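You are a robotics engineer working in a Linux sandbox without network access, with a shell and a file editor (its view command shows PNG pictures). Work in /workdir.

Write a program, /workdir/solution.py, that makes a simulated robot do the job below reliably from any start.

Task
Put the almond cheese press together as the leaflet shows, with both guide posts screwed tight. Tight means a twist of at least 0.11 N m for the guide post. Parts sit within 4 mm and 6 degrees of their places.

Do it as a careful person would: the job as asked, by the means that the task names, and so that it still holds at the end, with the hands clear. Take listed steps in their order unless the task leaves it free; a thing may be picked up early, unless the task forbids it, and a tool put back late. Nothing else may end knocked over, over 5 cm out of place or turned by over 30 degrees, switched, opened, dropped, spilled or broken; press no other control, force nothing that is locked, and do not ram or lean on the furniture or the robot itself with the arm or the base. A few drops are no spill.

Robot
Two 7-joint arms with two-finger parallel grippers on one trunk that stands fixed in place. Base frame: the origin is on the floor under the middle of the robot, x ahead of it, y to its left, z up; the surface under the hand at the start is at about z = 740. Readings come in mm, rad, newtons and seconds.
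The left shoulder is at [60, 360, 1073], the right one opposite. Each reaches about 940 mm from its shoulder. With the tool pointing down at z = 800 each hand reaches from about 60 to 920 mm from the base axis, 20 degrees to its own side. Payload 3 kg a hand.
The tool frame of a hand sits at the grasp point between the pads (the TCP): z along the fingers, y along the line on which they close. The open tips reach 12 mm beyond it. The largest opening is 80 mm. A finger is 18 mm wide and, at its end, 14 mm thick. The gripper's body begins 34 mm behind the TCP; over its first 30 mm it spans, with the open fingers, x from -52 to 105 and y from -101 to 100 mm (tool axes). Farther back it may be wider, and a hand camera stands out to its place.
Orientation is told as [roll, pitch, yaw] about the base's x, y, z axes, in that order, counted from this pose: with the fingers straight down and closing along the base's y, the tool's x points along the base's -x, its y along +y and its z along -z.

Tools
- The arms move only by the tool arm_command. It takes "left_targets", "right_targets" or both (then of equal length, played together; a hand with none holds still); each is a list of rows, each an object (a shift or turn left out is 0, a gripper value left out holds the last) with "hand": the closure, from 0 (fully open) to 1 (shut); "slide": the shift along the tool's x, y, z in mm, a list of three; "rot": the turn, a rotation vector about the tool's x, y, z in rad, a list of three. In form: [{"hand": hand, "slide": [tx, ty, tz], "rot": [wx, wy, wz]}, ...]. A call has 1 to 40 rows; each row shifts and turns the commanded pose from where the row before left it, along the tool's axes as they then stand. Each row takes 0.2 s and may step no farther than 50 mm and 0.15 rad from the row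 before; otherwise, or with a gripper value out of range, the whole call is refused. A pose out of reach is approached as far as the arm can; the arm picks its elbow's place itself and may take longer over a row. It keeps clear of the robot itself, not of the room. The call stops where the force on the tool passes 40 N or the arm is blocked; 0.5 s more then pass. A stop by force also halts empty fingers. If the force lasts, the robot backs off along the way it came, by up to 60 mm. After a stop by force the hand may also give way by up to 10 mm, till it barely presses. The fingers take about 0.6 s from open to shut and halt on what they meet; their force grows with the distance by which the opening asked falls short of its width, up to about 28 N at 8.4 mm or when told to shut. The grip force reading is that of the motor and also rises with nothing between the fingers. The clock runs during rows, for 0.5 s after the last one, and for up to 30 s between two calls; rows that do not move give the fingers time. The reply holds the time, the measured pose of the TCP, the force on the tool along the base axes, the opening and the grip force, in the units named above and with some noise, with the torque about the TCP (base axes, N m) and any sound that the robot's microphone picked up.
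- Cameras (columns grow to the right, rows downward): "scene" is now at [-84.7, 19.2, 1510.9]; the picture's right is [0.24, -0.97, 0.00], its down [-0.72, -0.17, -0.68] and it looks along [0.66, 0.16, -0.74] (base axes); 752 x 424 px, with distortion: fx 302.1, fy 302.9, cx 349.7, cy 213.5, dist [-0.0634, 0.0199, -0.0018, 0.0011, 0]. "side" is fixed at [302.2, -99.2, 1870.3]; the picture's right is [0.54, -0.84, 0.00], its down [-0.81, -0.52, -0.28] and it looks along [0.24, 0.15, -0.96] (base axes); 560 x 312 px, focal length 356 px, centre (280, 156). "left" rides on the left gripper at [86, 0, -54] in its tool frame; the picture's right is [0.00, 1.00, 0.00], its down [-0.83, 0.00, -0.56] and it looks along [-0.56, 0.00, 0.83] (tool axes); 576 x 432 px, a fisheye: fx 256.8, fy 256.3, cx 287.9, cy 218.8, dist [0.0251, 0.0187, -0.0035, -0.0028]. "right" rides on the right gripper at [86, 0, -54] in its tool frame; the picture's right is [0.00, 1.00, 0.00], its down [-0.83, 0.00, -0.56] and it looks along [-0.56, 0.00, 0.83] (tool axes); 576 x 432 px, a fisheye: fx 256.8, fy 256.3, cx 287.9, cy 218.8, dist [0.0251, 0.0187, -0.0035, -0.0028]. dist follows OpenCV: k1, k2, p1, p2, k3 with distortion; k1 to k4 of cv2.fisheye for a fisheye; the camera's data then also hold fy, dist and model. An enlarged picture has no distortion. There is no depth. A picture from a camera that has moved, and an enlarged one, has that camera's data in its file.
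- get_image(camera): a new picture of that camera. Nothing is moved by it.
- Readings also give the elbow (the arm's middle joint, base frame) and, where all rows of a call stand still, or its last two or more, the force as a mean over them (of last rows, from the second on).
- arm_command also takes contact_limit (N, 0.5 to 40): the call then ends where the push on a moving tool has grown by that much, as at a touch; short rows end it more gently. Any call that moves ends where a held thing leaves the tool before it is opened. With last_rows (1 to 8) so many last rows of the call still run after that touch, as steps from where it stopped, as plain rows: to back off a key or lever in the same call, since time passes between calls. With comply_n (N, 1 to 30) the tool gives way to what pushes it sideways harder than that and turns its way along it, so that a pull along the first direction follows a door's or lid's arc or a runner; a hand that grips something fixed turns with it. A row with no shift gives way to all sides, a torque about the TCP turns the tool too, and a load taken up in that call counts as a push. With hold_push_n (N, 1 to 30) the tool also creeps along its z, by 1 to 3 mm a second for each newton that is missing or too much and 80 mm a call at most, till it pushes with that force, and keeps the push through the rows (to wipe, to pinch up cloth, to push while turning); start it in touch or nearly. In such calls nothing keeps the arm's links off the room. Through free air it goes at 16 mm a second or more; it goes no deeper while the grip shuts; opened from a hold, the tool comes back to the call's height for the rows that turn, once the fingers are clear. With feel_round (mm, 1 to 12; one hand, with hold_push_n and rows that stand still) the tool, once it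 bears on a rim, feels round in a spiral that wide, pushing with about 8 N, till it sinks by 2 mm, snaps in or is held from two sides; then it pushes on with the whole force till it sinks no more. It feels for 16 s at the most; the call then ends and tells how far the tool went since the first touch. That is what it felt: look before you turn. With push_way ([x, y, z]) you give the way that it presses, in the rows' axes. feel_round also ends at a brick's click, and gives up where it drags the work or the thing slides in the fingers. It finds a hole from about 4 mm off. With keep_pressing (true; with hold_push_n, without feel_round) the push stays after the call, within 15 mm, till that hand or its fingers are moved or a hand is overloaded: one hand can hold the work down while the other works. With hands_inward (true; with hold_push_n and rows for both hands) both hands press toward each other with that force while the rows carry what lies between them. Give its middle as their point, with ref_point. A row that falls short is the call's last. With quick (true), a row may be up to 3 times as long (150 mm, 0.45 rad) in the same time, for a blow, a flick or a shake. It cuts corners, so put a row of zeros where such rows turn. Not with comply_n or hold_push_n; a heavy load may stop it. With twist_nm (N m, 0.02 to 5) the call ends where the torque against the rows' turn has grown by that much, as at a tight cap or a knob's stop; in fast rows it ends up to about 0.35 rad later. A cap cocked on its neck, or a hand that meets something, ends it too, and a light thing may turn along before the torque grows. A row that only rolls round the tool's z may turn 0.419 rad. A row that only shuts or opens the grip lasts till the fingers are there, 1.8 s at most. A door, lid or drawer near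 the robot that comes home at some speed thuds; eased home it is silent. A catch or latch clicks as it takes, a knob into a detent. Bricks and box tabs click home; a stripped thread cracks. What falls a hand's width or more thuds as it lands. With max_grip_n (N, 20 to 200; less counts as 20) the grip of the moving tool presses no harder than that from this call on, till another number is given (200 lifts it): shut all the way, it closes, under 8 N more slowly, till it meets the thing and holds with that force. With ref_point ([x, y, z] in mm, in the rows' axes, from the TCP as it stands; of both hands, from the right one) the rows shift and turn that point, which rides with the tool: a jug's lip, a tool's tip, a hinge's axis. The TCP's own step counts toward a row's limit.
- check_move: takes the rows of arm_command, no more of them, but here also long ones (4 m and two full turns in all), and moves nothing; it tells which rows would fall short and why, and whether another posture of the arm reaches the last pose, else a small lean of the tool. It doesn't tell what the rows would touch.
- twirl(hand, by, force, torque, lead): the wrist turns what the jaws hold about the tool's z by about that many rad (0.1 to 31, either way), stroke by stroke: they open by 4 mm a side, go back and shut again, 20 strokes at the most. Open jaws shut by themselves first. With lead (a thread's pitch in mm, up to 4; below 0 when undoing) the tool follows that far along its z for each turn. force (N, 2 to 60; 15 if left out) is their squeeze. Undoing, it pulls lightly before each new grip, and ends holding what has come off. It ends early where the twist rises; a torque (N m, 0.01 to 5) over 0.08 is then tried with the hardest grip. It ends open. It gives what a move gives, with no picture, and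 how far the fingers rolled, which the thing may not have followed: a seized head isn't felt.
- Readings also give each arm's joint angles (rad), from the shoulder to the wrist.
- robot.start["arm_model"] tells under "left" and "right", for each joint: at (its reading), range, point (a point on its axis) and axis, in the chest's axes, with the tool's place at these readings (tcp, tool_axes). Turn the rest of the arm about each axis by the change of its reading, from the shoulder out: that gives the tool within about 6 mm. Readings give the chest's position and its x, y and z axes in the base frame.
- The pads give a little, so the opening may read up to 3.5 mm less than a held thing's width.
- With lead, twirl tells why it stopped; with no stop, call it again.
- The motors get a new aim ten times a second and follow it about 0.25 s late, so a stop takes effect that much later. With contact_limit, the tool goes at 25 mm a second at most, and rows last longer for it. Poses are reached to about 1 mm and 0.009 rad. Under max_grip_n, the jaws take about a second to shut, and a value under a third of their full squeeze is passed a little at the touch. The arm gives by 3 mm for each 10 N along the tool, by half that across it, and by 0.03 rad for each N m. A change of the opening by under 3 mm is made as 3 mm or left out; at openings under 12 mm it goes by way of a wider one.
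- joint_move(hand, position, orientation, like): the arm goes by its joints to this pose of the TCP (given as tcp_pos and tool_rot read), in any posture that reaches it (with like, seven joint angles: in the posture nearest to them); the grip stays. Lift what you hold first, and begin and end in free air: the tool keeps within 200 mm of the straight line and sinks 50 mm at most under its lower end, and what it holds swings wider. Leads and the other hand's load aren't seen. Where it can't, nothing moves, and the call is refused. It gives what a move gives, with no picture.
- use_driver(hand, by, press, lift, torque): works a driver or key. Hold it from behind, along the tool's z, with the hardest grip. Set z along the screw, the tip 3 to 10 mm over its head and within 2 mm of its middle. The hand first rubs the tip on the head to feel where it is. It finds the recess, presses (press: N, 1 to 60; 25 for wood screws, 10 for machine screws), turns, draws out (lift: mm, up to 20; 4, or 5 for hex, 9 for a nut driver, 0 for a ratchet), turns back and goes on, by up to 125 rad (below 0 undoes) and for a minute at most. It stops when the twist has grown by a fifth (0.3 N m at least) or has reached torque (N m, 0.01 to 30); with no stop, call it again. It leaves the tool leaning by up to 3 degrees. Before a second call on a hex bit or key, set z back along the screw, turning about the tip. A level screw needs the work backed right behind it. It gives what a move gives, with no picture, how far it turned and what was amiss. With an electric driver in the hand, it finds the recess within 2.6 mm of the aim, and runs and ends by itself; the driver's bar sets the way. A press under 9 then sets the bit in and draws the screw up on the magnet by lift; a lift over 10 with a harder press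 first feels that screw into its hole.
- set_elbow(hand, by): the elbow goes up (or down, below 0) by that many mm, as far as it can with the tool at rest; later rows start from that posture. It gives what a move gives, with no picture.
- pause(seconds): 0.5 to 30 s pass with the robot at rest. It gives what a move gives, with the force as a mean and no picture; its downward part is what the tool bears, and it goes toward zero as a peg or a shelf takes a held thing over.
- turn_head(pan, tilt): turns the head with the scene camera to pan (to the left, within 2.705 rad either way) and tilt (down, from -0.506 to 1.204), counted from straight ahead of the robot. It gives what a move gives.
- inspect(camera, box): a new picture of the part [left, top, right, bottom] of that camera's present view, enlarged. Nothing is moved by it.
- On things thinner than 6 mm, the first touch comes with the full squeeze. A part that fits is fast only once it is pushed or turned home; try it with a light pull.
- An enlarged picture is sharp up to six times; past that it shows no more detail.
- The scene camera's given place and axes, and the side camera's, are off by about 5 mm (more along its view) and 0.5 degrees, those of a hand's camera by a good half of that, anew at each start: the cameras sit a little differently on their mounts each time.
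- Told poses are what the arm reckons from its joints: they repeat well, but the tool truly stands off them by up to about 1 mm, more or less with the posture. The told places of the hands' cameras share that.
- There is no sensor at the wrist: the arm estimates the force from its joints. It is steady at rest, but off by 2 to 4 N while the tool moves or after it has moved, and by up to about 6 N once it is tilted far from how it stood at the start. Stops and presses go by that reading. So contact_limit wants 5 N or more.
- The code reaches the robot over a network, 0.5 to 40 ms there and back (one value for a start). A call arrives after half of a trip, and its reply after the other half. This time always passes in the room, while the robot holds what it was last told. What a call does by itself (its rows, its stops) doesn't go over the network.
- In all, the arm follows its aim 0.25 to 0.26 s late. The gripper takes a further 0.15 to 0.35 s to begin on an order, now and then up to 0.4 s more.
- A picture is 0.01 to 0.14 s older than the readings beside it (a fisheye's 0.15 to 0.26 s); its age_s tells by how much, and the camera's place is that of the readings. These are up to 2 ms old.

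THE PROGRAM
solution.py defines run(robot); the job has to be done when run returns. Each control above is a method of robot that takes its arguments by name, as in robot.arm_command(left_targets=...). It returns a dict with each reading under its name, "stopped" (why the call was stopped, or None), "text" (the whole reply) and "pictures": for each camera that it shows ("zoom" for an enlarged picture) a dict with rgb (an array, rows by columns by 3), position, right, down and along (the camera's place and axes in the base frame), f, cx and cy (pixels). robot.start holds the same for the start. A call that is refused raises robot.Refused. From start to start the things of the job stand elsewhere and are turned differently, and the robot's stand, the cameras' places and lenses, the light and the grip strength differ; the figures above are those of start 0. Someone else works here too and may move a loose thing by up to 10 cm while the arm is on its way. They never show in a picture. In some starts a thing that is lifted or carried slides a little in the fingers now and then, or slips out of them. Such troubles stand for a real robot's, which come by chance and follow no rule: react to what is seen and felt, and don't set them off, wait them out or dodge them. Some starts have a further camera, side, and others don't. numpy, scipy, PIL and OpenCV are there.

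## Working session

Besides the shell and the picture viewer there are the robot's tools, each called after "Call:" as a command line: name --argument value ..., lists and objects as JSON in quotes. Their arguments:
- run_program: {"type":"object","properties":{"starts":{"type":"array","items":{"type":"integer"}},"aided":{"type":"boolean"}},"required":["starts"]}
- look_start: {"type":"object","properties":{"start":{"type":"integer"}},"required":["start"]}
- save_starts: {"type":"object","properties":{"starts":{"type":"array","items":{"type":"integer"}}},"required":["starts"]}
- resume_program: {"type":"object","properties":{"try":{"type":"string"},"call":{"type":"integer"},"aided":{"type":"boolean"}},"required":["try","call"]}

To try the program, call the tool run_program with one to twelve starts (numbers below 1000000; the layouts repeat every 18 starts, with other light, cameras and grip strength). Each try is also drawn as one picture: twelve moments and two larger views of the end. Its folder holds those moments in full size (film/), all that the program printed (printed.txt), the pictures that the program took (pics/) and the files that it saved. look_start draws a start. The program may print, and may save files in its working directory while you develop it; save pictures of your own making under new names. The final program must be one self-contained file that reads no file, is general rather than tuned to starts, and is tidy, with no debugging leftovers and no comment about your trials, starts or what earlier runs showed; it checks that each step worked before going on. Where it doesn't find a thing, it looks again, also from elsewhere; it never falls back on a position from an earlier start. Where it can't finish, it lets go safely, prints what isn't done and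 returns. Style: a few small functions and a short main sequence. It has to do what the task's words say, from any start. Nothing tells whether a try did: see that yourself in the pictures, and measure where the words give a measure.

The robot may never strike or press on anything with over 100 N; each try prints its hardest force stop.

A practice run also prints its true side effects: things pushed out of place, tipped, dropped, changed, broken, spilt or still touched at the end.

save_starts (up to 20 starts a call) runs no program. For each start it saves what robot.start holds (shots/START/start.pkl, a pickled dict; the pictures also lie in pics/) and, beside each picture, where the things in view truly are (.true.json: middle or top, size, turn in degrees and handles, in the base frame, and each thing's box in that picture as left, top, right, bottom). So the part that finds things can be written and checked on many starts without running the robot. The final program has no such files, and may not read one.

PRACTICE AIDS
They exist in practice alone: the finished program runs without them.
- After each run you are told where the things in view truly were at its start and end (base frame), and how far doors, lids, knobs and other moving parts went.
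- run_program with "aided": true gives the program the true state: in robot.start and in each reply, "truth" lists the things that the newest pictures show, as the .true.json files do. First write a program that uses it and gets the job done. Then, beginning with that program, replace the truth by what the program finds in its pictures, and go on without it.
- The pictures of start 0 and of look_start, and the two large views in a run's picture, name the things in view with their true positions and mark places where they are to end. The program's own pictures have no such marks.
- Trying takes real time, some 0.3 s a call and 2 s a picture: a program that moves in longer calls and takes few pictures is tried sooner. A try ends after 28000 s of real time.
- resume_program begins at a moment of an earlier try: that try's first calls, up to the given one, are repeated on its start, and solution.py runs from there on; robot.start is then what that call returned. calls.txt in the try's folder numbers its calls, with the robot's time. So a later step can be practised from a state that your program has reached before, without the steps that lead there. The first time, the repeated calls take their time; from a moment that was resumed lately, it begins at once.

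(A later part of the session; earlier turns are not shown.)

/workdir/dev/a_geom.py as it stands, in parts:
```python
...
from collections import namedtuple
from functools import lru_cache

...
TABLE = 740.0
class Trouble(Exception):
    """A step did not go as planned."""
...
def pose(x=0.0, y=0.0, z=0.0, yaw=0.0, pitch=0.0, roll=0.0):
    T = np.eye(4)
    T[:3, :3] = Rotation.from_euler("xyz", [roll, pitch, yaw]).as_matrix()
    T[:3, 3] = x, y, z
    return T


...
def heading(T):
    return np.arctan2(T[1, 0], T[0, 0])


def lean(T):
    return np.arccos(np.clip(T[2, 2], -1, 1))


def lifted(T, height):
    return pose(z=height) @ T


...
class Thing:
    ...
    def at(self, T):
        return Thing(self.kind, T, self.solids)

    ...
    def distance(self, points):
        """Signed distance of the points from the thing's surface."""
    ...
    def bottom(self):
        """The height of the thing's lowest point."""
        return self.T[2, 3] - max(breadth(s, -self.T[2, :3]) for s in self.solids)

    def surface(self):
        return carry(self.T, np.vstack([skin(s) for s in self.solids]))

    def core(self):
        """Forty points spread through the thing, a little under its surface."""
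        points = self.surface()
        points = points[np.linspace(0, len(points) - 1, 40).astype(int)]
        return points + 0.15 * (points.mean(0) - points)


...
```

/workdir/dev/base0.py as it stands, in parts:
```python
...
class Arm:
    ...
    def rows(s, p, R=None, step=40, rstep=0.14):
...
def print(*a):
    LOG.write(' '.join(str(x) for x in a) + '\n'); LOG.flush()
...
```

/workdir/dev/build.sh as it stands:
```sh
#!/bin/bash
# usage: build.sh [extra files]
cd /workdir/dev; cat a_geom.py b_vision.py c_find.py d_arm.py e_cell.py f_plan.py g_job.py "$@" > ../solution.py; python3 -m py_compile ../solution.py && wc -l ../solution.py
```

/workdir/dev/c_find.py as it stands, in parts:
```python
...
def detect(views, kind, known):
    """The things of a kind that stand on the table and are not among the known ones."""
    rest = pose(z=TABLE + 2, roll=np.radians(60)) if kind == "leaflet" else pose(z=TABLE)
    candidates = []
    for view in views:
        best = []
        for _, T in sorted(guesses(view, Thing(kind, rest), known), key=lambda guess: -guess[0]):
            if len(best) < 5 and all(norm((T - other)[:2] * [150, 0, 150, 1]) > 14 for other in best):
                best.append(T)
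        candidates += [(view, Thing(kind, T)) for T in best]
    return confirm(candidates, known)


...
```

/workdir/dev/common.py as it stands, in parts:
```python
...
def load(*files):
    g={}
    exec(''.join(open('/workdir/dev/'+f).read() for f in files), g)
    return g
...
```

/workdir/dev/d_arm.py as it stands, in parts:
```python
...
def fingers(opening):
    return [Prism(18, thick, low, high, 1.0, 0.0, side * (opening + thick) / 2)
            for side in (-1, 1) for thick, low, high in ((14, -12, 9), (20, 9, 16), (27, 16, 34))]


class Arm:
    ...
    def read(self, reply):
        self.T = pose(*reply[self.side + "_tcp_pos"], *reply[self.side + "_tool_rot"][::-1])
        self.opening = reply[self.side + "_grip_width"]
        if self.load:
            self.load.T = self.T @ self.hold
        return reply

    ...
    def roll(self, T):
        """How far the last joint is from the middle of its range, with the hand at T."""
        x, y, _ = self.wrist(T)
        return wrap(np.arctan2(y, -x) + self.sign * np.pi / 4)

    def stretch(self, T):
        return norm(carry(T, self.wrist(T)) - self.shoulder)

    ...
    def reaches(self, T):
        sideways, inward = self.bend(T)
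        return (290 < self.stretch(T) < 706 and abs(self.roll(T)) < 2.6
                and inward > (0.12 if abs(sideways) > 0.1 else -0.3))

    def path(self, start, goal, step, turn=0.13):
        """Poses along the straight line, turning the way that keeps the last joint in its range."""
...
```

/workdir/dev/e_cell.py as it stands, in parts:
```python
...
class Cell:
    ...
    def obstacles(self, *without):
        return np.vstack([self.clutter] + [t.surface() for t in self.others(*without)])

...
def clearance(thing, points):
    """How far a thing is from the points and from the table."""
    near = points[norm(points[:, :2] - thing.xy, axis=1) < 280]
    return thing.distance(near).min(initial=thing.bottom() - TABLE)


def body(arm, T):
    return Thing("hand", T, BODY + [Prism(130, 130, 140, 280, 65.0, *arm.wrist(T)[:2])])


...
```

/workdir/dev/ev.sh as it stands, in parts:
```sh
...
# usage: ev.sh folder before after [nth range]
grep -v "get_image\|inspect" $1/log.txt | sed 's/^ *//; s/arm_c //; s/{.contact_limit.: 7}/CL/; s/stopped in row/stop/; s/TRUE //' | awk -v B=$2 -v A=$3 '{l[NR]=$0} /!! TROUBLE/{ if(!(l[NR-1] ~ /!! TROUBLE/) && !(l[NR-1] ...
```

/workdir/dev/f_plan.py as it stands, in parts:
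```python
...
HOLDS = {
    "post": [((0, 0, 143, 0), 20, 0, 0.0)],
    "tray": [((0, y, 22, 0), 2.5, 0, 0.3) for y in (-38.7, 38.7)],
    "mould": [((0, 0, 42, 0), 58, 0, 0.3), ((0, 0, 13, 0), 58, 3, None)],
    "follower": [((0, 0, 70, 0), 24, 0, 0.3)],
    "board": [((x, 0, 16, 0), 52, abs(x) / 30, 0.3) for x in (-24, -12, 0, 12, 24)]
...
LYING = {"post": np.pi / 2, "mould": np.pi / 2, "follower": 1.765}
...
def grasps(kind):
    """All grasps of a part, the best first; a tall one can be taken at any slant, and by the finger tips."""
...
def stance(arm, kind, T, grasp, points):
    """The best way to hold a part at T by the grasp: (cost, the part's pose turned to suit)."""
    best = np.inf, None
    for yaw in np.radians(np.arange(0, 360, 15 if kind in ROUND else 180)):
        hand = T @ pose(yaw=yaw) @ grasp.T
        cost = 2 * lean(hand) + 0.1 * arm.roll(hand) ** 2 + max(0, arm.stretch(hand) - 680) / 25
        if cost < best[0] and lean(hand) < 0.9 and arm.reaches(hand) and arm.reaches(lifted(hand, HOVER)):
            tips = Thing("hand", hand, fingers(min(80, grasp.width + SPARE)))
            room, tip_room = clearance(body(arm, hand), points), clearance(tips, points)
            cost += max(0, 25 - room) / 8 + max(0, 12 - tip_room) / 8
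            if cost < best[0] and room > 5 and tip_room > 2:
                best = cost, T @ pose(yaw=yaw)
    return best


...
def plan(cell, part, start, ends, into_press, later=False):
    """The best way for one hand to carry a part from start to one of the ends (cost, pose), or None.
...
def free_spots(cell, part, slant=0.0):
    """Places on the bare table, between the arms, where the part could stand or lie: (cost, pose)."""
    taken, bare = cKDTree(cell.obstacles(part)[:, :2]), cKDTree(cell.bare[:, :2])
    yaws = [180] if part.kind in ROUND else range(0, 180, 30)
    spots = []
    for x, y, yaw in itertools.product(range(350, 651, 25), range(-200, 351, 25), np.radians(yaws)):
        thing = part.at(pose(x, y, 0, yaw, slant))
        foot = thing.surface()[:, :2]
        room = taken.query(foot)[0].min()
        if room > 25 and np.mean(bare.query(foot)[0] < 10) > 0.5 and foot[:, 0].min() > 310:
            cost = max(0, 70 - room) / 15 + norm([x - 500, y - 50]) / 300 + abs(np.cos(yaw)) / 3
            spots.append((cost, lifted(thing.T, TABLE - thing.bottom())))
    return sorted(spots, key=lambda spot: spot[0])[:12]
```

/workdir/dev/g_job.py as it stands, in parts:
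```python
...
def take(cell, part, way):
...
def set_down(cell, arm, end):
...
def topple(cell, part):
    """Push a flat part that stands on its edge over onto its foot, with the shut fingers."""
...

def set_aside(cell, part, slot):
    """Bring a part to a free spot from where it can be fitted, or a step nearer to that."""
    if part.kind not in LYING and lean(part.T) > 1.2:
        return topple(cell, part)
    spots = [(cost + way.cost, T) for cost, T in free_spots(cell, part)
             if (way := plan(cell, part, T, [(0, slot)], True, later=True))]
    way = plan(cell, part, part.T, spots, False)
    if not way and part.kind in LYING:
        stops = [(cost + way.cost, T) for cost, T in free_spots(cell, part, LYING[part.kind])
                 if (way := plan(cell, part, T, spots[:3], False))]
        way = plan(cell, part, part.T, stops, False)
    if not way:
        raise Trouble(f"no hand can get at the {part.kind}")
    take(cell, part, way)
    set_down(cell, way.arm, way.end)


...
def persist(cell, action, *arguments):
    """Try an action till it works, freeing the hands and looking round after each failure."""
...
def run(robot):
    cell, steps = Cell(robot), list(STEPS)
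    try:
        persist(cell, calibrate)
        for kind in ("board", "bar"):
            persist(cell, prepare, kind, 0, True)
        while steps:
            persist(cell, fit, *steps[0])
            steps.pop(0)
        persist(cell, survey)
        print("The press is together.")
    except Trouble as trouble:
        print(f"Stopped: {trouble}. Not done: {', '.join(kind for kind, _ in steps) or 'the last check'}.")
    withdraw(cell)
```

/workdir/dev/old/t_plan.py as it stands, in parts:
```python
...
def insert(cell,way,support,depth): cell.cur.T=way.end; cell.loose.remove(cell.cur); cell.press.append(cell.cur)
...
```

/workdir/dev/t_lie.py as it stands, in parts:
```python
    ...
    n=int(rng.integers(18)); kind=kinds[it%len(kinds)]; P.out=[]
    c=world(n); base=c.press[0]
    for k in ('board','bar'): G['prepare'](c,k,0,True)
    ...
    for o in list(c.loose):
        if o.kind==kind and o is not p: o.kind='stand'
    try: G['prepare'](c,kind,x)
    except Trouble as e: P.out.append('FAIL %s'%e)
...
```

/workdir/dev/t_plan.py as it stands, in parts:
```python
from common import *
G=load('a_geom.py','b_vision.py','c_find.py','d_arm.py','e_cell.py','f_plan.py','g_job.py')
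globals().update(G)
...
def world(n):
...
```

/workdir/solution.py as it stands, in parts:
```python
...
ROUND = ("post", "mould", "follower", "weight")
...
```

```bash
cd /workdir/dev; python3 - <<'E'
def sub(f, a, b, n=1):
    s=open(f).read(); assert s.count(a)>=1, (f,a); open(f,'w').write(s.replace(a,b) if n==0 else s.replace(a,b,n))
sub('f_plan.py','lean(hand) < 0.9','lean(hand) < 1.0')
sub('f_plan.py','''"post": [((0, 0, 143, 0), 20, 0, 0.0)],''','''"post": [((0, 0, 143, 0), 20, 0, 0.0)] + [((0, 0, z, 0), 20, 3, None) for z in (35, 85)],''')
E
cat > /tmp/t.py <<'E'
import sys; sys.path.insert(0,'/workdir/dev')
from t_plan import *
c=world(0); c.loose=[]; c.clutter=np.zeros((0,3)); c.press[0].T=pose(2000,0,740)
for kind in ('follower','post','mould'):
  g=[g for g in grasps(kind)]
  print(kind,len(g))
  for xy in ((400,0),(550,0),(700,0),(550,-250),(550,250)):
    s=''
    for yaw in range(0,360,30):
        p=Thing(kind,pose(*xy,0,np.radians(yaw),LYING[kind])); p.T=lifted(p.T,TABLE-p.bottom()); c.loose=[p]
        w=plan(c,p,p.T,[(0,pose(500,0,740))],False)
        s+=' %d:%s'%(yaw,'%s%.0f'%(w.arm.side[0],w.cost) if w else '-')
    print(xy,s)
E
python3 /tmp/t.py; python3 - <<'E'
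import pickle,numpy as np
s=pickle.load(open('/workdir/shots/0/start.pkl','rb'))
m=s['arm_model']['left']
print(m if not isinstance(m,dict) else {k:v for k,v in m.items()})
E
```

```text
follower 86
(400, 0)  0:r13 30:r13 60:r13 90:r13 120:r13 150:r13 180:- 210:l13 240:l13 270:l13 300:l13 330:l13
(550, 0)  0:- 30:l13 60:l13 90:- 120:r13 150:r13 180:- 210:l13 240:l13 270:- 300:r13 330:r13
(700, 0)  0:- 30:- 60:- 90:l13 120:r13 150:r13 180:- 210:l13 240:l13 270:r13 300:- 330:-
(550, -250)  0:r13 30:r13 60:r13 90:r13 120:r13 150:- 180:- 210:- 240:- 270:r13 300:r13 330:r13
(550, 250)  0:l13 30:l13 60:l13 90:l13 120:- 150:- 180:- 210:- 240:l13 270:l13 300:l13 330:l13
post 201
(400, 0)  0:l11 30:l11 60:l11 90:r11 120:r11 150:r11 180:- 210:l11 240:l11 270:l11 300:r11 330:r11
(550, 0)  0:- 30:l12 60:l11 90:r14 120:r11 150:r11 180:- 210:l11 240:l11 270:l14 300:r11 330:r12
(700, 0)  0:- 30:- 60:l15 90:l11 120:r14 150:r11 180:- 210:l11 240:l14 270:r11 300:r15 330:-
(550, -250)  0:r14 30:r14 60:r11 90:r11 120:r11 150:- 180:l11 210:- 240:- 270:r11 300:r11 330:r11
(550, 250)  0:l14 30:l11 60:l11 90:l11 120:- 150:- 180:r11 210:- 240:l11 270:l11 300:l11 330:l14
mould 129
(400, 0)  0:l7 30:r7 60:r7 90:r7 120:r7 150:r7 180:- 210:l7 240:l7 270:l7 300:l7 330:l7
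(550, 0)  0:l10 30:l7 60:l7 90:r7 120:r7 150:r8 180:- 210:l8 240:l7 270:l7 300:r7 330:r7
(700, 0)  0:- 30:- 60:l8 90:l8 120:r7 150:r8 180:- 210:l8 240:l7 270:r8 300:r8 330:-
(550, -250)  0:r7 30:r7 60:r7 90:r7 120:r7 150:l11 180:l10 210:l9 240:- 270:r7 300:r7 330:r7
(550, 250)  0:l7 30:l7 60:l7 90:l7 120:- 150:r9 180:r10 210:r11 240:l7 270:l7 300:l7 330:l7
{'at': [0.03718, -0.06999, 0.03211, 2.13454, 0.00192, 1.07739, 0.06754], 'range': [[-2.86234, 2.86234], [-1.72788, 1.72788], [-2.86234, 2.86234], [0.10472, 3.03687], [-2.86234, 2.86234], [-0.57596, 3.12414], [-3.64774, 2.07694]], 'point': [[60.0, 360.0, 0.0], [60.0, 360.0, 0.0], [37.9, 360.8, 315.2], [120.0, 355.1, 321.0], [496.4, 329.3, 211.6], [496.4, 329.3, 211.6], [584.1, 323.3, 104.6]], 'axis': [[0.0, 0.0, -1.0], [0.0372, 0.9993, 0.0], [0.0698, -0.0026, -0.9976], [0.0691, 0.9976, 0.0022], [-0.8785, 0.0598, 0.474], [0.0682, 0.9977, 0.0005], [0.0003, -0.0006, 1.0]], 'slides': [False, False, False, False, False, False, False], 'tcp': [584.1, 323.4, 4.6], 'tool_axes': [[-1.0, 0.0008, 0.0003], [0.0008, 1.0, 0.0006], [-0.0003, 0.0006, -1.0]]}
```

```bash
cd /workdir/dev; python3 - <<'E'
def sub(f, a, b, n=1):
    s=open(f).read(); assert s.count(a)>=1, (f,a); open(f,'w').write(s.replace(a,b) if n==0 else s.replace(a,b,n))
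sub('f_plan.py','yaws = [180] if part.kind in ROUND else','yaws = (135, 225) if slant else (0,) if part.kind in ROUND else')
sub('g_job.py','''def set_aside(cell, part, slot):
    """Bring a part to a free spot from where it can be fitted, or a step nearer to that."""
    if part.kind not in LYING and lean(part.T) > 1.2:
        return topple(cell, part)
    spots = [(cost + way.cost, T) for cost, T in free_spots(cell, part)
             if (way := plan(cell, part, T, [(0, slot)], True, later=True))]
    way = plan(cell, part, part.T, spots, False)
    if not way and part.kind in LYING:
        stops = [(cost + way.cost, T) for cost, T in free_spots(cell, part, LYING[part.kind])
                 if (way := plan(cell, part, T, spots[:3], False))]
        way = plan(cell, part, part.T, stops, False)
    if not way:
        raise Trouble(f"no hand can get at the {part.kind}")
    take(cell, part, way)
    set_down(cell, way.arm, way.end)
''','''def set_aside(cell, part, slot):
    """Make the next move that brings a part nearer to being fitted."""
    if part.kind not in LYING and lean(part.T) > 1.2:
        return topple(cell, part)
    for thing, spots in interim_moves(cell, part, slot):
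        if way := plan(cell, thing, thing.T, spots, False):
            take(cell, thing, way)
            return set_down(cell, way.arm, way.end)
    raise Trouble(f"no hand can get at the {part.kind}")
''')
s=open('f_plan.py').read()
s+='''def interim_moves(cell, part, slot):
    """What may be moved, and to which spots, so that a part can be fitted after that.

    First the part to where it stands ready, else to where it can be stood up, else one of its neighbours.
    """
    ready = [(cost + way.cost, T) for cost, T in free_spots(cell, part)
             if (way := plan(cell, part, T, [(0, slot)], True, later=True))]
    yield part, ready
    if part.kind in LYING:
        yield part, [(cost + way.cost, T) for cost, T in free_spots(cell, part, LYING[part.kind])
                     if (way := plan(cell, part, T, ready[:3], False))]
    gaps = {t: t.distance(part.surface()).min() for t in cell.loose if t is not part and t.kind in HOLDS}
    for other in sorted(gaps, key=gaps.get)[:3]:
        yield other, [(cost, T) for cost, T in free_spots(cell, other) if norm(T[:2, 3] - part.xy) > 180]


'''
open('f_plan.py','w').write(s)
sub('g_job.py','''            persist(cell, prepare, kind, 0, True)
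''','''            with suppress(Trouble):
                persist(cell, prepare, kind, 0, True)
''')
sub('a_geom.py','from functools','from contextlib import suppress\nfrom functools')
sub('t_lie.py',"o.kind='stand'","o.T[2,3]+=0")
sub('t_lie.py',"    try: G['prepare'](c,kind,x)","    G['nearest']=lambda *a:p\n    try: G['prepare'](c,kind,x)")
sub('t_lie.py',"    c=world(n); base","    G['nearest']=nearest; c=world(n); base")
E
(python3 t_lie.py 0 post,follower,mould 21 > /tmp/p0 2>&1 & python3 t_lie.py 1 post,follower,mould 21 > /tmp/p1 2>&1; wait); cat /tmp/p0 /tmp/p1 | sort -k2,2 | sed 's/ x-\?[0-9]* c[0-9.]*//g; s/ lean//g' | cut -c1-200
```

```text
10 follower at 735 50 yaw -14 room 18 39s wei[r p0.00 z19 0.00>0.00] @400,0 wei[l p0.00 z19 0.00>0.00] @400,-125 boa[r p0.00 z33 0.00>0.00] @525,-125 boa[r p0.00 z33 0.00>0.00] @525,-125 FAIL no hand 
11 follower at 520 -167 yaw 131 room 38 19s fol[r p1.34 z68 0.04>0.04] @600,-75 fol[l p-0.90 z76 0.86>0.90] @525,-50
12 follower at 432 133 yaw -77 room 8 17s fol[r p1.34 z68 0.04>0.04] @550,100 fol[l p-0.90 z76 0.86>0.90] @500,50
12 follower at 452 91 yaw 91 room 27 17s fol[r p-1.50 z70 0.26>0.27] @550,50 fol[r p-0.90 z76 0.86>0.90] @500,50
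12 follower at 517 69 yaw -180 room 41 17s fol[l p1.34 z69 0.04>0.04] @550,50 fol[r p-0.90 z76 0.86>0.90] @500,50
13 follower at 588 -17 yaw 139 room 34 4s fol[r p-0.90 z76 0.86>0.90] @525,-25
13 follower at 589 -94 yaw 48 room 63 16s fol[r p-1.34 z69 0.04>0.04] @550,-75 fol[r p-0.90 z76 0.86>0.90] @525,-25
15 follower at 476 -20 yaw -88 room 57 4s fol[l p-0.90 z76 0.86>0.90] @500,-50
16 follower at 342 120 yaw -74 room 31 3s fol[l p-0.90 z76 0.86>0.90] @375,50
6 follower at 665 -219 yaw 44 room 50 18s fol[r p-1.34 z68 0.04>0.04] @550,50 fol[r p-0.90 z76 0.86>0.90] @500,50
6 follower at 680 -408 yaw 33 room 34 18s fol[r p-1.34 z69 0.04>0.04] @550,50 fol[r p-0.90 z76 0.86>0.90] @500,50
8 follower at 773 -166 yaw 9 room 14 17s fol[r p-1.04 z65 0.33>0.33] @525,-25 fol[r p-0.90 z76 0.86>0.90] @500,-50
8 follower at 781 -223 yaw 77 room 40 17s fol[r p-1.34 z68 0.04>0.04] @525,-25 fol[r p-0.90 z76 0.86>0.90] @500,-50
9 follower at 458 263 yaw 18 room 59 16s fol[l p1.34 z69 0.04>0.04] @475,200 fol[r p-0.90 z76 0.86>0.90] @475,200
0 mould at 673 -210 yaw -18 room 33 16s mou[r p-1.50 z42 0.07>0.07] @375,225 mou[r p-0.60 z42 0.97>0.60] @350,250
0 mould at 782 -214 yaw -135 room 34 17s mou[r p1.34 z41 0.23>0.35] @375,225 mou[r p-0.60 z42 0.97>0.60] @350,250
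1 mould at 595 -71 yaw -79 room 66 6s mou[r p-0.60 z42 0.97>0.60] @575,-100
1 mould at 619 -150 yaw 119 room 72 5s mou[r p-0.60 z42 0.97>0.60] @575,-100
11 mould at 700 -283 yaw 4 room 71 21s mou[r p-1.50 z42 0.07>0.07] @550,175 mou[r p-0.60 z42 0.97>0.60] @500,200
13 mould at 638 12 yaw -109 room 20 3s mou[l p-0.60 z42 0.97>0.60] @400,-200
14 mould at 594 73 yaw -79 room 18 4s mou[l p-0.60 z46 0.99>0.60] @350,100
17 mould at 491 -19 yaw 156 room 29 6s mou[r p-0.75 z42 0.85>0.75] @500,50
5 mould at 381 15 yaw -25 room 31 16s mou[l p-1.50 z13 0.07>0.07] @375,-200 mou[l p-0.60 z42 0.97>0.60] @575,275
5 mould at 402 -73 yaw 156 room 2 4s mou[r p-0.60 z46 0.99>0.60] @550,300
5 mould at 425 42 yaw -134 room 41 16s mou[l p-1.50 z42 0.07>0.07] @375,-175 mou[l p-0.60 z42 0.97>0.60] @575,275
6 mould at 670 -184 yaw 22 room 42 16s mou[r p-1.50 z42 0.07>0.07] @525,50 mou[r p-0.60 z42 0.97>0.60] @500,50
9 mould at 677 -17 yaw 45 room 17 14s mou[r p-1.49 z13 0.27>0.08] @375,125 mou[r p-0.60 z42 0.97>0.60] @350,175
9 mould at 773 23 yaw -174 room 21 14s mou[r p1.50 z42 0.07>0.07] @375,175 mou[l p-0.60 z42 0.97>0.60] @350,175
0 post at 741 180 yaw 100 room 50 24s pos[l p1.34 z141 0.23>0.23] @525,-50 pos[l p-0.90 z91 0.67>0.90] @350,150
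1 post at 641 437 yaw -132 room 8 19s pos[l p-1.50 z85 0.07>0.07] @500,-175 pos[l p-0.90 z149 0.67>0.90] @550,-175
1 post at 666 -11 yaw -159 room 2 21s pos[l p-1.50 z143 0.07>0.07] @525,-150 pos[l p-0.90 z149 0.67>0.90] @550,-175
11 post at 849 267 yaw -45 room 16 76s pos[l p0.00 z143 0.00>0.00] @550,25 tra[l p0.00 z22 0.00>0.00] @525,250 tra[r p0.00 z22 0.00>0.00] @525,250 tra[r p0.00 z22 0.00>0.00] @525,250 FAIL no hand can 
12 post at 717 -23 yaw -121 room 5 19s pos[l p1.19 z31 0.38>0.38] @500,175 pos[r p-0.90 z149 0.67>0.90] @575,0
14 post at 920 382 yaw -50 room 121 44s pos[l p0.00 z143 0.00>0.00] @450,100 tra[l p0.00 z22 0.00>0.00] @500,350 tra[l p0.00 z22 0.00>0.00] @500,350 tra[l p0.00 z22 0.00>0.00] @500,350 FAIL no hand ca
15 post at 771 159 yaw 16 room 13 19s pos[l p1.50 z35 0.07>0.07] @500,-175 pos[l p-0.90 z149 0.67>0.90] @375,125
15 post at 776 301 yaw 16 room 9 18s pos[l p-1.49 z85 0.08>0.08] @500,-175 pos[l p-0.90 z149 0.67>0.90] @375,125
17 post at 684 357 yaw -151 room 5 24s pos[l p1.50 z144 0.07>0.07] @600,-25 pos[r p-0.90 z149 0.67>0.90] @475,75
5 post at 742 157 yaw 12 room 41 12s pos[l p-1.49 z85 0.08>0.08] @450,-150 pos[l p-0.90 z149 0.67>0.90] @350,-175
8 post at 682 -97 yaw -68 room 10 28s pos[r p1.50 z36 0.07>0.07] @550,-75 pos[r p-0.90 z149 0.67>0.90] @500,25
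9 post at 699 439 yaw 108 room 3 30s tra[l p0.00 z22 0.00>0.00] @350,75 pos[l p1.34 z83 0.23>0.23] @550,75 pos[r p-0.90 z91 0.67>0.90] @500,350
9 post at 719 302 yaw -42 room 11 64s tra[l p0.00 z22 0.00>0.00] @350,75 pos[l p0.00 z143 0.00>0.00] @500,350 pos[l p0.00 z143 0.00>0.00] @500,350 pos[l p0.00 z143 0.00>0.00] @500,350 FAIL no hand can
9 post at 789 363 yaw -58 room 17 57s pos[l p0.00 z143 0.00>0.00] @375,150 tra[l p0.00 z22 0.00>0.00] @600,-200 mou[r p0.00 z42 0.00>0.00] @350,325 wei[r p0.00 z19 0.00>0.00] @600,-25 FAIL no hand can
```

```bash
cd /workdir/dev; python3 - <<'E'
def sub(f, a, b, n=1):
    s=open(f).read(); assert s.count(a)>=1, (f,a); open(f,'w').write(s.replace(a,b) if n==0 else s.replace(a,b,n))
sub('f_plan.py','''    for other in sorted(gaps, key=gaps.get)[:3]:
        yield other, [(cost, T) for cost, T in free_spots(cell, other) if norm(T[:2, 3] - part.xy) > 180]
''','''    for other in sorted((t for t in gaps if gaps[t] < 110), key=gaps.get):
        yield other, [spot for spot in free_spots(cell, other) if part.distance(other.at(spot[1]).core()).min() > 130]
''')
sub('f_plan.py','''        cost = 2 * lean(hand) + 0.1 * arm.roll(hand) ** 2 + max(0, arm.stretch(hand) - 680) / 25
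''','''        cost = (2 * lean(hand) + 20 * max(0, lean(hand) - 0.85)
                + 0.1 * arm.roll(hand) ** 2 + max(0, arm.stretch(hand) - 680) / 25)
''')
E
cat > /tmp/t.py <<'E'
import sys; sys.path.insert(0,'/workdir/dev')
from t_plan import *
for n,x,y,yaw in ((9,719,302,-42),(9,789,363,-58),(10,735,50,-14)):
    c=world(n)
    print([(t.kind,t.xy.round(),round(np.degrees(heading(t.T)))) for t in c.loose if t.kind in ('leaflet','stand')], c.press[0].xy)
    kind='post' if n==9 else 'follower'
    p=Thing(kind,pose(x,y,0,np.radians(yaw),LYING[kind])); p.T=lifted(p.T,TABLE-p.bottom())
    c.loose=[t for t in c.loose if t.kind in ('leaflet','stand')]
    pts=c.obstacles(); rows=[]
    for g in grasps(kind):
        for arm in c.arms:
            for az in (0,180):
                h=p.T@pose(yaw=np.radians(az))@g.T
                if lean(h)<1 and arm.reaches(h):
                    rows.append((min(clearance(body(arm,h),pts)-5,clearance(Thing('h',h,fingers(g.width+14)),pts)-2),arm.side,g.T[2,3].round(),lean(h).round(2),arm.reaches(lifted(h,60))))
    print(sorted(rows,reverse=True)[:5])
E
python3 /tmp/t.py
```

```text
[('stand', array([746., 433.]), -89)] [647. 180.]
[(np.float64(5.368375211782563), 'left', np.float64(86.0), np.float64(0.07), np.True_), (np.float64(5.368375211782563), 'left', np.float64(36.0), np.float64(0.07), np.True_), (np.float64(5.294181943831518), 'left', np.float64(142.0), np.float64(0.08), np.True_), (np.float64(5.294181943831518), 'left', np.float64(84.0), np.float64(0.08), np.True_), (np.float64(5.294181943831518), 'left', np.float64(34.0), np.float64(0.08), np.True_)]
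[('stand', array([746., 433.]), -89)] [647. 180.]
[(np.float64(5.368375211782563), 'left', np.float64(36.0), np.float64(0.07), np.True_), (np.float64(5.294181943831518), 'left', np.float64(84.0), np.float64(0.08), np.True_), (np.float64(5.294181943831518), 'left', np.float64(34.0), np.float64(0.08), np.True_), (np.float64(4.077493100509287), 'left', np.float64(37.0), np.float64(0.22), np.True_), (np.float64(4.007485886005838), 'left', np.float64(83.0), np.float64(0.23), np.True_)]
[('stand', array([744., 411.]), -95), ('leaflet', array([828., 140.]), -92)] [656. 162.]
[(np.float64(6.935427641802107), 'left', np.float64(66.0), np.float64(0.18), np.True_), (np.float64(2.373444247021135), 'left', np.float64(65.0), np.float64(0.33), np.True_), (np.float64(2.0207463886509913), 'left', np.float64(68.0), np.float64(0.18), np.True_), (np.float64(-1.0557645222105085), 'left', np.float64(67.0), np.float64(0.33), np.True_), (np.float64(-2.8939348645002383), 'left', np.float64(70.0), np.float64(0.18), np.True_)]
```

```bash
cd /workdir/dev; python3 - <<'E'
def sub(f, a, b, n=1):
    s=open(f).read(); assert s.count(a)>=1, (f,a); open(f,'w').write(s.replace(a,b) if n==0 else s.replace(a,b,n))
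sub('f_plan.py','''    return sorted(spots, key=lambda spot: spot[0])[:12]
''','''    best = []
    for cost, T in sorted(spots, key=lambda spot: spot[0]):
        if len(best) < 16 and all(norm((T - other)[:2] * [60, 0, 60, 1]) > 70 for _, other in best):
            best.append((cost, T))
    return best
''')
sub('f_plan.py','(135, 225) if slant','(60, 135, 225, 300) if slant')
E
(python3 t_lie.py 0 post,follower,post,mould 20 > /tmp/p0 2>&1 & python3 t_lie.py 1 post,follower,post,mould 20 > /tmp/p1 2>&1; wait); cat /tmp/p0 /tmp/p1 | sort -k2,2 | sed 's/ x-\?[0-9]* c[0-9.]*//g; s/ lean//g' | awk '{n=gsub(/@/,"@"); if(n>2||/FAIL/) print; else c[n]++} END{print c[1],c[2]}' | cut -c1-250; (python3 t_plan.py 0 > /tmp/p0 & python3 t_plan.py 1 > /tmp/p1; wait); cat /tmp/p0 /tmp/p1 | grep -v "press is together" | awk '{s=$1" "$2; for(i=3;i<=NF;i++) if($i~/^@/) s=s" "$(i-4)$(i-3)$(i-1)$i; print (/Stop/?$0:s)}' | cut -c1-200
```

```text
1 post at 773 300 yaw 103 room 17 45s pos[l p0.00 z143 0.00>0.00] @525,-175 pos[l p-1.05 z40 0.52>0.52] @350,-175 pos[r p-0.90 z149 0.67>0.90] @400,-200
11 post at 920 250 yaw -39 room 78 24s FAIL no hand can get at the post
12 post at 833 287 yaw 37 room 35 51s pos[l p0.00 z143 0.00>0.00] @500,-25 pos[l p-1.34 z33 0.23>0.23] @475,-125 pos[l p-0.90 z149 0.67>0.90] @400,-150
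7 30
0 2s boa[lp0.00c3.2]@350,-175
2 2s boa[lp-0.15c4.5]@350,-175
4 2s boa[lp0.00c3.2]@350,-200
6 2s boa[lp-0.15c4.8]@350,-25 bar[lp0.00c4.7]@550,325
8 3s boa[lp0.00c3.5]@400,-100
10 3s boa[lp0.00c7.0]@450,-175
12 3s boa[lp0.00c3.5]@375,50 bar[lp0.00c7.5]@450,250
14 7s boa[lp-0.15c4.7]@450,-200 wei[rp0.60c10.1]@500,50
16 8s boa[lp0.00c2.7]@450,-75 mou[rp-0.30c6.7]@425,300 fol[rp-0.30c5.4]@375,50
1 8s boa[lp0.00c3.9]@350,75 fol[rp-0.75c9.3]@550,-100
3 3s boa[lp0.00c3.7]@350,150 bar[rp0.00c6.9]@425,250
5 3s boa[rp0.00c3.1]@400,225 bar[rp0.00c10.4]@475,200
7 14s boa[lp0.30c5.6]@425,50 fol[rp-0.75c9.8]@525,225 wei[rp0.00c4.8]@450,50 wei[rp0.00c4.0]@450,50
9 3s boa[lp0.00c2.8]@475,-150 bar[lp0.00c6.7]@350,-100
11 3s boa[lp-0.15c4.6]@400,-125 bar[lp0.00c6.3]@425,250
13 6s boa[lp0.00c3.1]@350,50 wei[rp0.60c10.1]@450,25
15 9s boa[lp0.00c3.5]@350,-100 fol[rp0.00c2.9]@550,-25 wei[rp0.00c4.8]@550,-25
17 2s boa[lp0.00c2.9]@375,-100
```

```bash
cd /workdir/dev; cat > z_cfg.py <<'E'

DROPS, DROP_ROWS = ['post'], (4, 14)
STEPS = STEPS[:1]
E
./build.sh z_dev.py z_cfg.py
```

```text
1474 ../solution.py
```

Call:
run_program --starts '[10,11,13]' --aided true

```text
start 10: the program ran to its end; ended at 328 s after 184 calls; force stops 0; side effects: none; picture: runs/012_start10/film.png
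truly, at the start (base frame, mm): press base middle [656.0, 162.0, 759.0], turned -90.0 degrees; drip tray middle [557.0, 451.0, 752.0], turned -177.0 degrees; cheese mould middle [409.0, -59.0, 767.0], turned 179.0 degrees; follower middle [846.0, -136.0, 777.0], turned -13.0 degrees; iron weight middle [724.0, -95.0, 755.0], turned 127.0 degrees; cheese mould middle [560.0, -187.0, 767.0], turned 142.0 degrees; follower middle [699.0, -216.0, 777.0], turned -155.0 degrees; iron weight middle [633.0, -71.0, 755.0], turned 176.0 degrees; pressing board middle [763.0, 190.0, 761.0], turned 88.0 degrees; tie bar middle [421.0, 209.0, 748.0], turned 103.0 degrees; guide post middle [747.0, 443.0, 838.0], turned -95.0 degrees; guide post middle [741.0, 380.0, 838.0], turned -95.0 degrees; peg block middle [744.0, 411.0, 754.0], turned -95.0 degrees; carrying knob middle [633.0, 580.0, 792.0], turned -90.0 degrees; cheese press leaflet middle [924.0, 137.0, 873.0], turned -92.0 degrees
truly, at the end (base frame, mm): press base middle [662.0, 169.0, 759.0], turned -86.0 degrees; drip tray middle [557.0, 451.0, 752.0], turned -177.0 degrees; cheese mould middle [409.0, -59.0, 767.0], turned 179.0 degrees; follower middle [846.0, -136.0, 777.0], turned -13.0 degrees; iron weight middle [724.0, -95.0, 755.0], turned 127.0 degrees; cheese mould middle [560.0, -187.0, 767.0], turned 142.0 degrees; follower middle [699.0, -216.0, 777.0], turned -155.0 degrees; iron weight middle [633.0, -71.0, 755.0], turned 176.0 degrees; pressing board middle [456.0, 349.0, 761.0], turned 120.0 degrees; tie bar middle [421.0, 209.0, 748.0], turned 103.0 degrees; guide post middle [747.0, 443.0, 838.0], turned -95.0 degrees; guide post middle [655.0, 268.0, 851.0], turned -87.0 degrees; teal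 stick lid middle [551.0, 680.0, 804.0], turned 0.0 degrees; yellow stick lid middle [593.0, 680.0, 804.0], turned 0.0 degrees; pink stick lid middle [636.0, 680.0, 804.0], turned 0.0 degrees; carrying knob middle [633.0, 580.0, 792.0], turned -90.0 degrees
Setback: the post does not go home.
The press is together.
real 528 s cpu 42 s

start 11: the program ran to its end; ended at 371 s after 242 calls; force stops 0; side effects: none; picture: runs/012_start11/film.png
truly, at the start (base frame, mm): press base middle [709.0, 90.0, 759.0], turned -87.0 degrees; drip tray middle [541.0, 311.0, 752.0], turned 148.0 degrees; cheese mould middle [750.0, -302.0, 767.0], turned -87.0 degrees; follower middle [582.0, -131.0, 777.0], turned -86.0 degrees; iron weight middle [769.0, -105.0, 755.0], turned -85.0 degrees; cheese mould middle [546.0, -302.0, 767.0], turned -6.0 degrees; follower middle [459.0, 84.0, 777.0], turned -147.0 degrees; iron weight middle [832.0, -193.0, 755.0], turned -160.0 degrees; pressing board middle [832.0, 101.0, 761.0], turned -96.0 degrees; tie bar middle [588.0, 78.0, 748.0], turned -91.0 degrees; guide post middle [784.0, 356.0, 838.0], turned -61.0 degrees; guide post middle [815.0, 300.0, 838.0], turned -61.0 degrees; peg block middle [799.0, 328.0, 754.0], turned -61.0 degrees; carrying knob middle [683.0, 530.0, 792.0], turned -90.0 degrees; teal stick lid middle [600.0, 630.0, 804.0], turned 0.0 degrees
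truly, at the end (base frame, mm): press base middle [709.0, 90.0, 759.0], turned -87.0 degrees; drip tray middle [541.0, 311.0, 752.0], turned 148.0 degrees; cheese mould middle [750.0, -302.0, 767.0], turned -87.0 degrees; follower middle [582.0, -131.0, 777.0], turned -86.0 degrees; iron weight middle [769.0, -105.0, 755.0], turned -85.0 degrees; cheese mould middle [546.0, -302.0, 767.0], turned -6.0 degrees; follower middle [459.0, 84.0, 777.0], turned -147.0 degrees; iron weight middle [832.0, -193.0, 755.0], turned -160.0 degrees; pressing board middle [832.0, 101.0, 761.0], turned -96.0 degrees; tie bar middle [588.0, 78.0, 748.0], turned -91.0 degrees; guide post middle [784.0, 356.0, 838.0], turned -61.0 degrees; guide post middle [815.0, 300.0, 838.0], turned -61.0 degrees; teal stick lid middle [600.0, 630.0, 804.0], turned 0.0 degrees; yellow stick lid middle [643.0, 630.0, 804.0], turned 0.0 degrees
Setback: the right camera does not see the base clearly.
Setback: the left camera does not see the base clearly.
Setback: the right camera does not see the base clearly.
Setback: the right camera does not see the base clearly.
Setback: the right camera does not see the base clearly.
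Setback: the right camera does not see the base clearly.
Setback: the left camera does not see the base clearly.
Setback: the right camera does not see the base clearly.
Stopped: the setbacks did not end. Not done: post.
real 531 s cpu 81 s

start 13: the program ran to its end; ended at 290 s after 232 calls; force stops 2, the hardest at 42 N; side effects: none; picture: runs/012_start13/film.png
truly, at the start (base frame, mm): press base middle [703.0, 150.0, 759.0], turned -90.0 degrees; drip tray middle [539.0, 352.0, 752.0], turned -167.0 degrees; cheese mould middle [564.0, -193.0, 767.0], turned 85.0 degrees; follower middle [781.0, -119.0, 777.0], turned 52.0 degrees; iron weight middle [684.0, -229.0, 755.0], turned 139.0 degrees; cheese mould middle [665.0, -62.0, 767.0], turned -129.0 degrees; follower middle [524.0, 12.0, 777.0], turned -120.0 degrees; iron weight middle [898.0, -172.0, 755.0], turned 117.0 degrees; pressing board middle [812.0, 122.0, 761.0], turned -85.0 degrees; tie bar middle [495.0, 169.0, 748.0], turned -52.0 degrees; guide post middle [803.0, 385.0, 838.0], turned -94.0 degrees; guide post middle [799.0, 321.0, 838.0], turned -94.0 degrees; peg block middle [801.0, 353.0, 754.0], turned -94.0 degrees; carrying knob middle [683.0, 580.0, 792.0], turned -90.0 degrees
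truly, at the end (base frame, mm): press base middle [798.0, 310.0, 774.0], turned -100.0 degrees; drip tray middle [539.0, 352.0, 752.0], turned -167.0 degrees; cheese mould middle [564.0, -193.0, 767.0], turned 85.0 degrees; follower middle [781.0, -119.0, 777.0], turned 52.0 degrees; iron weight middle [684.0, -229.0, 755.0], turned 139.0 degrees; cheese mould middle [665.0, -62.0, 767.0], turned -129.0 degrees; follower middle [524.0, 12.0, 777.0], turned -120.0 degrees; iron weight middle [898.0, -172.0, 755.0], turned 117.0 degrees; pressing board middle [351.0, 49.0, 761.0], turned -90.0 degrees; tie bar middle [495.0, 169.0, 748.0], turned -52.0 degrees; guide post middle [802.0, 402.0, 877.0], turned -83.0 degrees; guide post middle [691.0, 413.0, 750.0], turned 105.0 degrees; teal stick lid middle [600.0, 680.0, 804.0], turned 0.0 degrees; yellow stick lid middle [643.0, 680.0, 804.0], turned 0.0 degrees
Setback: the post does not go home.
Setback: the post did not come down in its spot.
Setback: the left hand fell short.
Setback: the post is not where it was.
Setback: the post does not go home.
Setback: the left hand fell short.
Setback: the left hand was stopped: stopped in row 1 (left hand): the force on the tool passed its limit at 42 N (the readings are from after the stop); the commanded pose is now the measured one.
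Setback: the left hand fell short.
Stopped: the setbacks did not end. Not done: post.
real 482 s cpu 48 s
```

```bash
cd /workdir; grep -v "get_image\|inspect" runs/012_start13/log.txt | sed 's/^ *//; s/arm_c //; s/{.contact_limit.: 7}/CL/; s/stopped in row/stop/; s/TRUE //' | awk '/> fit +post/{f=1} f' | head -75 | cut -c1-190; grep KEYS runs/012_start13/log.txt | head -1
```

```text
> fit  post 100
> sight  Plan(0.01 left g(0.0 0.0 143.0 | 0.000 0.000 0.000) w20 from (801.4 325.3 754.0 | -1.120 0.000 0.000) to (702.6 250.8 771.0 | -1.052 0.000 0.000)) base(702.2 150.8 740.0 | 1.566 0.0
#78 t128 l 1  [349.6, 97.7, 832.3] [-0.004, -0.003, -0.532] F [0.3, -0.7, -1.1] w 33.8 0.1 
#79 t131 l 12  [703.1, 250.6, 938.7] [-0.006, 0.0, -1.049] F [-0.9, 0.5, 0.6] w 33.8 0.1 
fit18 base(701.5 151.2 740.4 | 1.565 0.000 0.000) d [0.44 0.66 0.35 | 0.0000 0.0000 -0.0012] q 0.95 like 0.70 [703.0, 150.0] z[740.0, 779.0] yaw -90.0 tilt 0 err [-1.48  1.23]
fit19 base(702.2 150.7 739.9 | 1.566 0.000 0.000) d [-0.53 -0.67 -0.07 | 0.0000 0.0000 0.0010] q 0.93 like 0.76 [703.0, 150.0] z[740.0, 779.0] yaw -90.0 tilt 0 err [-0.82  0.7 ]
> take  post(801.4 325.3 754.0 | 1.498 0.000 0.000) Plan(0.01 left g(0.0 0.0 143.0 | 0.000 0.000 0.000) w20 from (801.4 325.3 754.0 | -1.120 0.000 0.000) to (702.6 250.7 771.0 | -1.052 0.000
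#84 t134 l 1  [703.1, 250.1, 938.9] [-0.004, 0.0, -1.049] F [-0.7, 0.5, 0.0] w 33.8 0.1 
#85 t135 l 1  [702.7, 250.5, 953.3] [-0.006, 0.0, -1.049] F [-0.5, -0.4, -0.7] w 33.8 0.1 
#86 t136 l 4  [802.3, 324.9, 958.1] [0.003, 0.005, -1.119] F [-0.3, -0.3, -1.1] w 33.8 0.0 
> glance  left post(801.4 325.3 754.0 | -1.120 0.000 0.000)
fit20 post(797.3 323.4 755.7 | -1.120 0.000 0.000) d [-1.46 -0.51 1.68 | 0.0000 0.0000 0.0000] q 0.79 like 0.62 [799.0, 321.0] z[754.0, 923.0] yaw -94.0 tilt 0 err [-1.65  2.38]
fit21 post(798.3 322.8 754.8 | -1.120 0.000 0.000) d [-1.11 -0.09 0.79 | 0.0000 0.0000 0.0000] q 0.82 like 0.63 [799.0, 321.0] z[754.0, 923.0] yaw -94.0 tilt 0 err [-0.71  1.84]
#91 t139 l 1  [797.8, 322.2, 956.6] [0.002, -0.003, -1.119] F [-0.1, 0.3, -0.1] w 33.8 0.1 
#92 t144 l 20 CL [798.2, 323.6, 897.2] [0.002, -0.003, -1.119] F [-0.7, 0.1, 0.5] w 33.8 0.1 
#93 t145 l 1  [798.6, 323.6, 897.4] [-0.007, 0.0, -1.119] F [-0.6, 0.3, -0.2] w 19.5 21.3 
#94 t146 l 4  [798.4, 323.5, 926.8] [-0.007, 0.0, -1.119] F [-0.9, 1.2, -0.8] w 19.5 21.1 
> check_hold left
fit22 post(797.9 323.3 783.9 | -1.119 0.000 -0.004) d [-0.62 0.32 0.39 | 0.0030 0.0005 -0.0000] q 0.76 like 0.55 [799.0, 321.0] z[783.0, 953.0] yaw -94.0 tilt 0 err [-1.14  2.26]
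fit23 post(798.8 321.8 784.6 | -1.119 -0.016 -0.002) d [-1.08 0.52 1.09 | 0.0055 -0.0014 -0.0001] q 0.78 like 0.58 [799.0, 321.0] z[783.0, 953.0] yaw -94.0 tilt 0 err [-0.23  0.85]
hold post [-0.00 -0.11 -0.01 | 0.0030 0.0005 -0.0000] [799.0, 321.0] z[783.0, 953.0] yaw -94.0 tilt 0 err [-1.14  2.26]
> insert  left (702.6 250.7 771.0 | -1.052 0.000 0.000)
#97 t148 l 4  [702.3, 251.4, 946.2] [-0.002, 0.002, -1.053] F [0.0, -0.7, -1.5] w 19.3 20.9 
> check_hold left
fit24 post(703.2 250.5 803.4 | -1.054 0.000 0.003) d [0.38 0.23 -0.33 | 0.0017 -0.0003 0.0000] q 0.75 like 0.44 [704.0, 249.0] z[803.0, 972.0] yaw -90.0 tilt 0 err [-0.81  1.46]
fit25 post(704.0 249.0 803.0 | -1.054 -0.012 0.003) d [-1.58 0.27 0.81 | 0.0021 0.0023 -0.0000] q 0.79 like 0.47 [704.0, 249.0] z[803.0, 972.0] yaw -90.0 tilt 0 err [0.05 0.02]
hold post [0.34 -0.12 -0.34 | 0.0047 0.0001 0.0000] [704.0, 249.0] z[803.0, 972.0] yaw -90.0 tilt 0 err [-0.81  1.46]
> bring_down left (702.6 250.7 771.0 | -1.052 0.000 0.000) 8
#100 t150 l 1  [702.3, 251.1, 935.9] [-0.002, 0.002, -1.054] F [0.1, -0.3, -1.3] w 19.3 21.4 
#102 t152 l 3  [702.6, 251.1, 927.1] [-0.002, 0.0, -1.054] F [-0.3, 0.1, 0.3] w 18.9 20.8 DEV DROP: the held thing left the tool
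#103 t153 l 7 CL [702.7, 251.0, 927.1] [-0.002, 0.0, -1.052] F [-0.6, 0.4, -0.2] w 18.9 20.7 stop 3 (left hand): the force on the tool changed by as much as was asked; the c
= bring_down 12.756895013092617
#104 t155 l 4  [703.0, 250.7, 947.1] [-0.002, 0.002, -1.054] F [-0.9, 0.1, -1.9] w 18.9 20.8 
> check_hold left
fit26 post(703.3 252.2 804.2 | -1.054 0.003 0.005) d [-1.29 0.62 0.46 | 0.0027 0.0006 -0.0000] q 0.60 like 0.37 [703.0, 251.0] z[791.0, 960.0] yaw -90.0 tilt 1 err [0.25 1.23]
fit27 post(703.7 252.1 793.4 | -1.054 -0.003 0.009) d [0.52 0.95 0.17 | 0.0062 -0.0054 0.0000] q 0.66 like 0.38 [703.0, 251.0] z[791.0, 960.0] yaw -90.0 tilt 1 err [0.66 1.14]
hold post [-0.86 0.12 0.11 | 0.0074 0.0008 -0.0000] [703.0, 251.0] z[791.0, 960.0] yaw -90.0 tilt 1 err [0.25 1.23]
> bring_down left (702.6 250.7 771.0 | -1.052 0.000 0.000) 8
#107 t156 l 1  [702.4, 249.4, 935.9] [-0.003, -0.001, -1.049] F [-0.2, -1.2, -1.4] w 18.9 20.9 
#108 t158 l 3  [702.8, 251.3, 927.2] [-0.005, -0.005, -1.044] F [-1.3, 2.3, 1.3] w 18.9 21.0 
#109 t159 l 7 CL [702.8, 251.2, 927.1] [-0.004, -0.005, -1.044] F [-0.7, 2.2, -0.8] w 18.8 21.7 stop 3 (left hand): the force on the tool changed by as much as was asked; the c
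= bring_down 13.21018318294773
#110 t160 l 4  [703.1, 250.4, 946.0] [-0.004, -0.005, -1.045] F [-0.9, -0.6, -6.3] w 18.9 20.8 
> check_hold left
fit28 post(703.6 251.6 803.1 | -1.045 -0.004 0.004) d [-0.38 0.23 -0.19 | 0.0003 0.0001 -0.0000] q 0.22 like 0.10 [702.0, 257.0] z[790.0, 960.0] yaw -93.0 tilt 5 err [ 1.6  -5.43]
fit29 post(713.3 234.6 801.2 | -1.044 -0.193 0.004) d [-1.08 0.11 -0.04 | 0.0009 0.0066 -0.0002] q 0.42 like 0.20 [702.0, 257.0] z[790.0, 960.0] yaw -93.0 tilt 5 err [ 11.3 -22.4]
hold post [-0.86 0.12 0.11 | 0.0074 0.0008 -0.0000] [702.0, 257.0] z[790.0, 960.0] yaw -93.0 tilt 5 err [ 1.59 -5.87]
> bring_down left (702.6 250.7 771.0 | -1.052 0.000 0.000) 8
#113 t162 l 1  [702.8, 250.2, 938.4] [-0.011, -0.002, -1.052] F [-1.3, 3.5, -0.3] w 18.9 20.9 
#114 t163 l 1  [703.0, 251.1, 936.0] [-0.011, -0.002, -1.051] F [-1.1, 4.6, 2.0] w 18.8 20.8 
#115 t163 l 1  [702.4, 248.7, 935.1] [-0.007, 0.005, -1.051] F [-0.6, 2.5, -0.3] w 18.8 21.1 
#116 t164 l 1  [703.3, 249.1, 934.6] [-0.009, 0.0, -1.052] F [-1.6, 1.7, -2.1] w 18.8 20.9 
#117 t165 l 3  [703.5, 251.1, 927.8] [-0.01, -0.002, -1.051] F [0.4, 2.8, -0.1] w 18.8 21.4 
#118 t166 l 7 CL [703.9, 251.1, 927.7] [-0.009, -0.002, -1.052] F [-1.3, 1.7, -2.4] w 18.8 21.0 stop 3 (left hand): the force on the tool changed by as much as was asked; the c
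= bring_down 13.810375075578008
#119 t169 l 4  [703.5, 250.1, 946.6] [-0.005, -0.002, -1.054] F [-0.6, -0.3, -5.1] w 18.9 21.2 
!! TROUBLE the post does not go home
!! TROUBLE the post does not go home
> set_down  left (798.3 322.8 754.0 | -1.120 0.000 0.000)
#121 t171 l 4  [798.0, 321.2, 937.6] [-0.021, -0.004, -1.12] F [-4.2, -1.8, 0.6] w 19.6 21.2 
#122 t171 l 1  [798.3, 322.2, 937.1] [-0.014, 0.0, -1.122] F [-3.4, -1.0, 2.1] w 19.8 20.7 
> check_hold left
fit30 post(797.2 322.9 794.6 | -1.122 0.001 -0.005) d [-0.09 -0.01 0.36 | -0.0000 0.0002 -0.0000] q 0.27 like -0.01 [786.0, 310.0] z[780.0, 950.0] yaw -102.0 tilt 16 err [11.25 12.92]
fit31 post(790.3 337.5 784.5 | -1.123 0.057 -0.006) d [-0.22 0.20 0.46 | -0.0011 -0.0036 -0.0000] q 0.36 like 0.13 [786.0, 310.0] z[780.0, 950.0] yaw -102.0 tilt 16 err [ 4.31 27.53]
hold post [-0.86 0.12 0.11 | 0.0074 0.0008 -0.0000] [786.0, 310.0] z[780.0, 950.0] yaw -102.0 tilt 16 err [11.29 12.84]
> bring_down left (798.3 322.8 754.0 | -1.120 0.000 0.000) 14
#125 t173 l 1  [801.5, 324.7, 933.6] [0.003, 0.0, -1.124] F [-2.2, 1.7, 15.9] w 21.1 21.1 
#126 t174 l 1  [800.1, 322.9, 928.7] [0.006, -0.004, -1.114] F [0.4, 3.3, 19.7] w 21.1 20.6 
#127 t174 l 1  [799.6, 322.4, 927.3] [0.002, 0.0, -1.128] F [3.5, 4.7, 23.7] w 21.4 21.5 
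#128 t175 l 1  [797.9, 321.4, 922.3] [-0.016, 0.003, -1.119] F [1.4, 3.3, 21.1] w 22.6 20.9 
#129 t176 l 2  [800.7, 322.4, 919.1] [-0.012, 0.002, -1.119] F [2.9, 4.2, 25.8] w 23.7 21.2 
#130 t178 l 10 CL [802.4, 322.6, 917.5] [-0.023, -0.001, -1.119] F [-2.5, -1.7, 6.1] w 24.9 21.3 stop 5 (left hand): the force on the tool changed by as much as was asked; the c
= bring_down 20.62670860103708
!! TROUBLE the post did not come down in its spot
> set_down  left (798.3 322.8 754.0 | -1.120 0.000 0.000)
  KEYS ['stopped', 'text', '2.14 times; it has an f, cx and cy of its own', 'truth', 'pictures']
```

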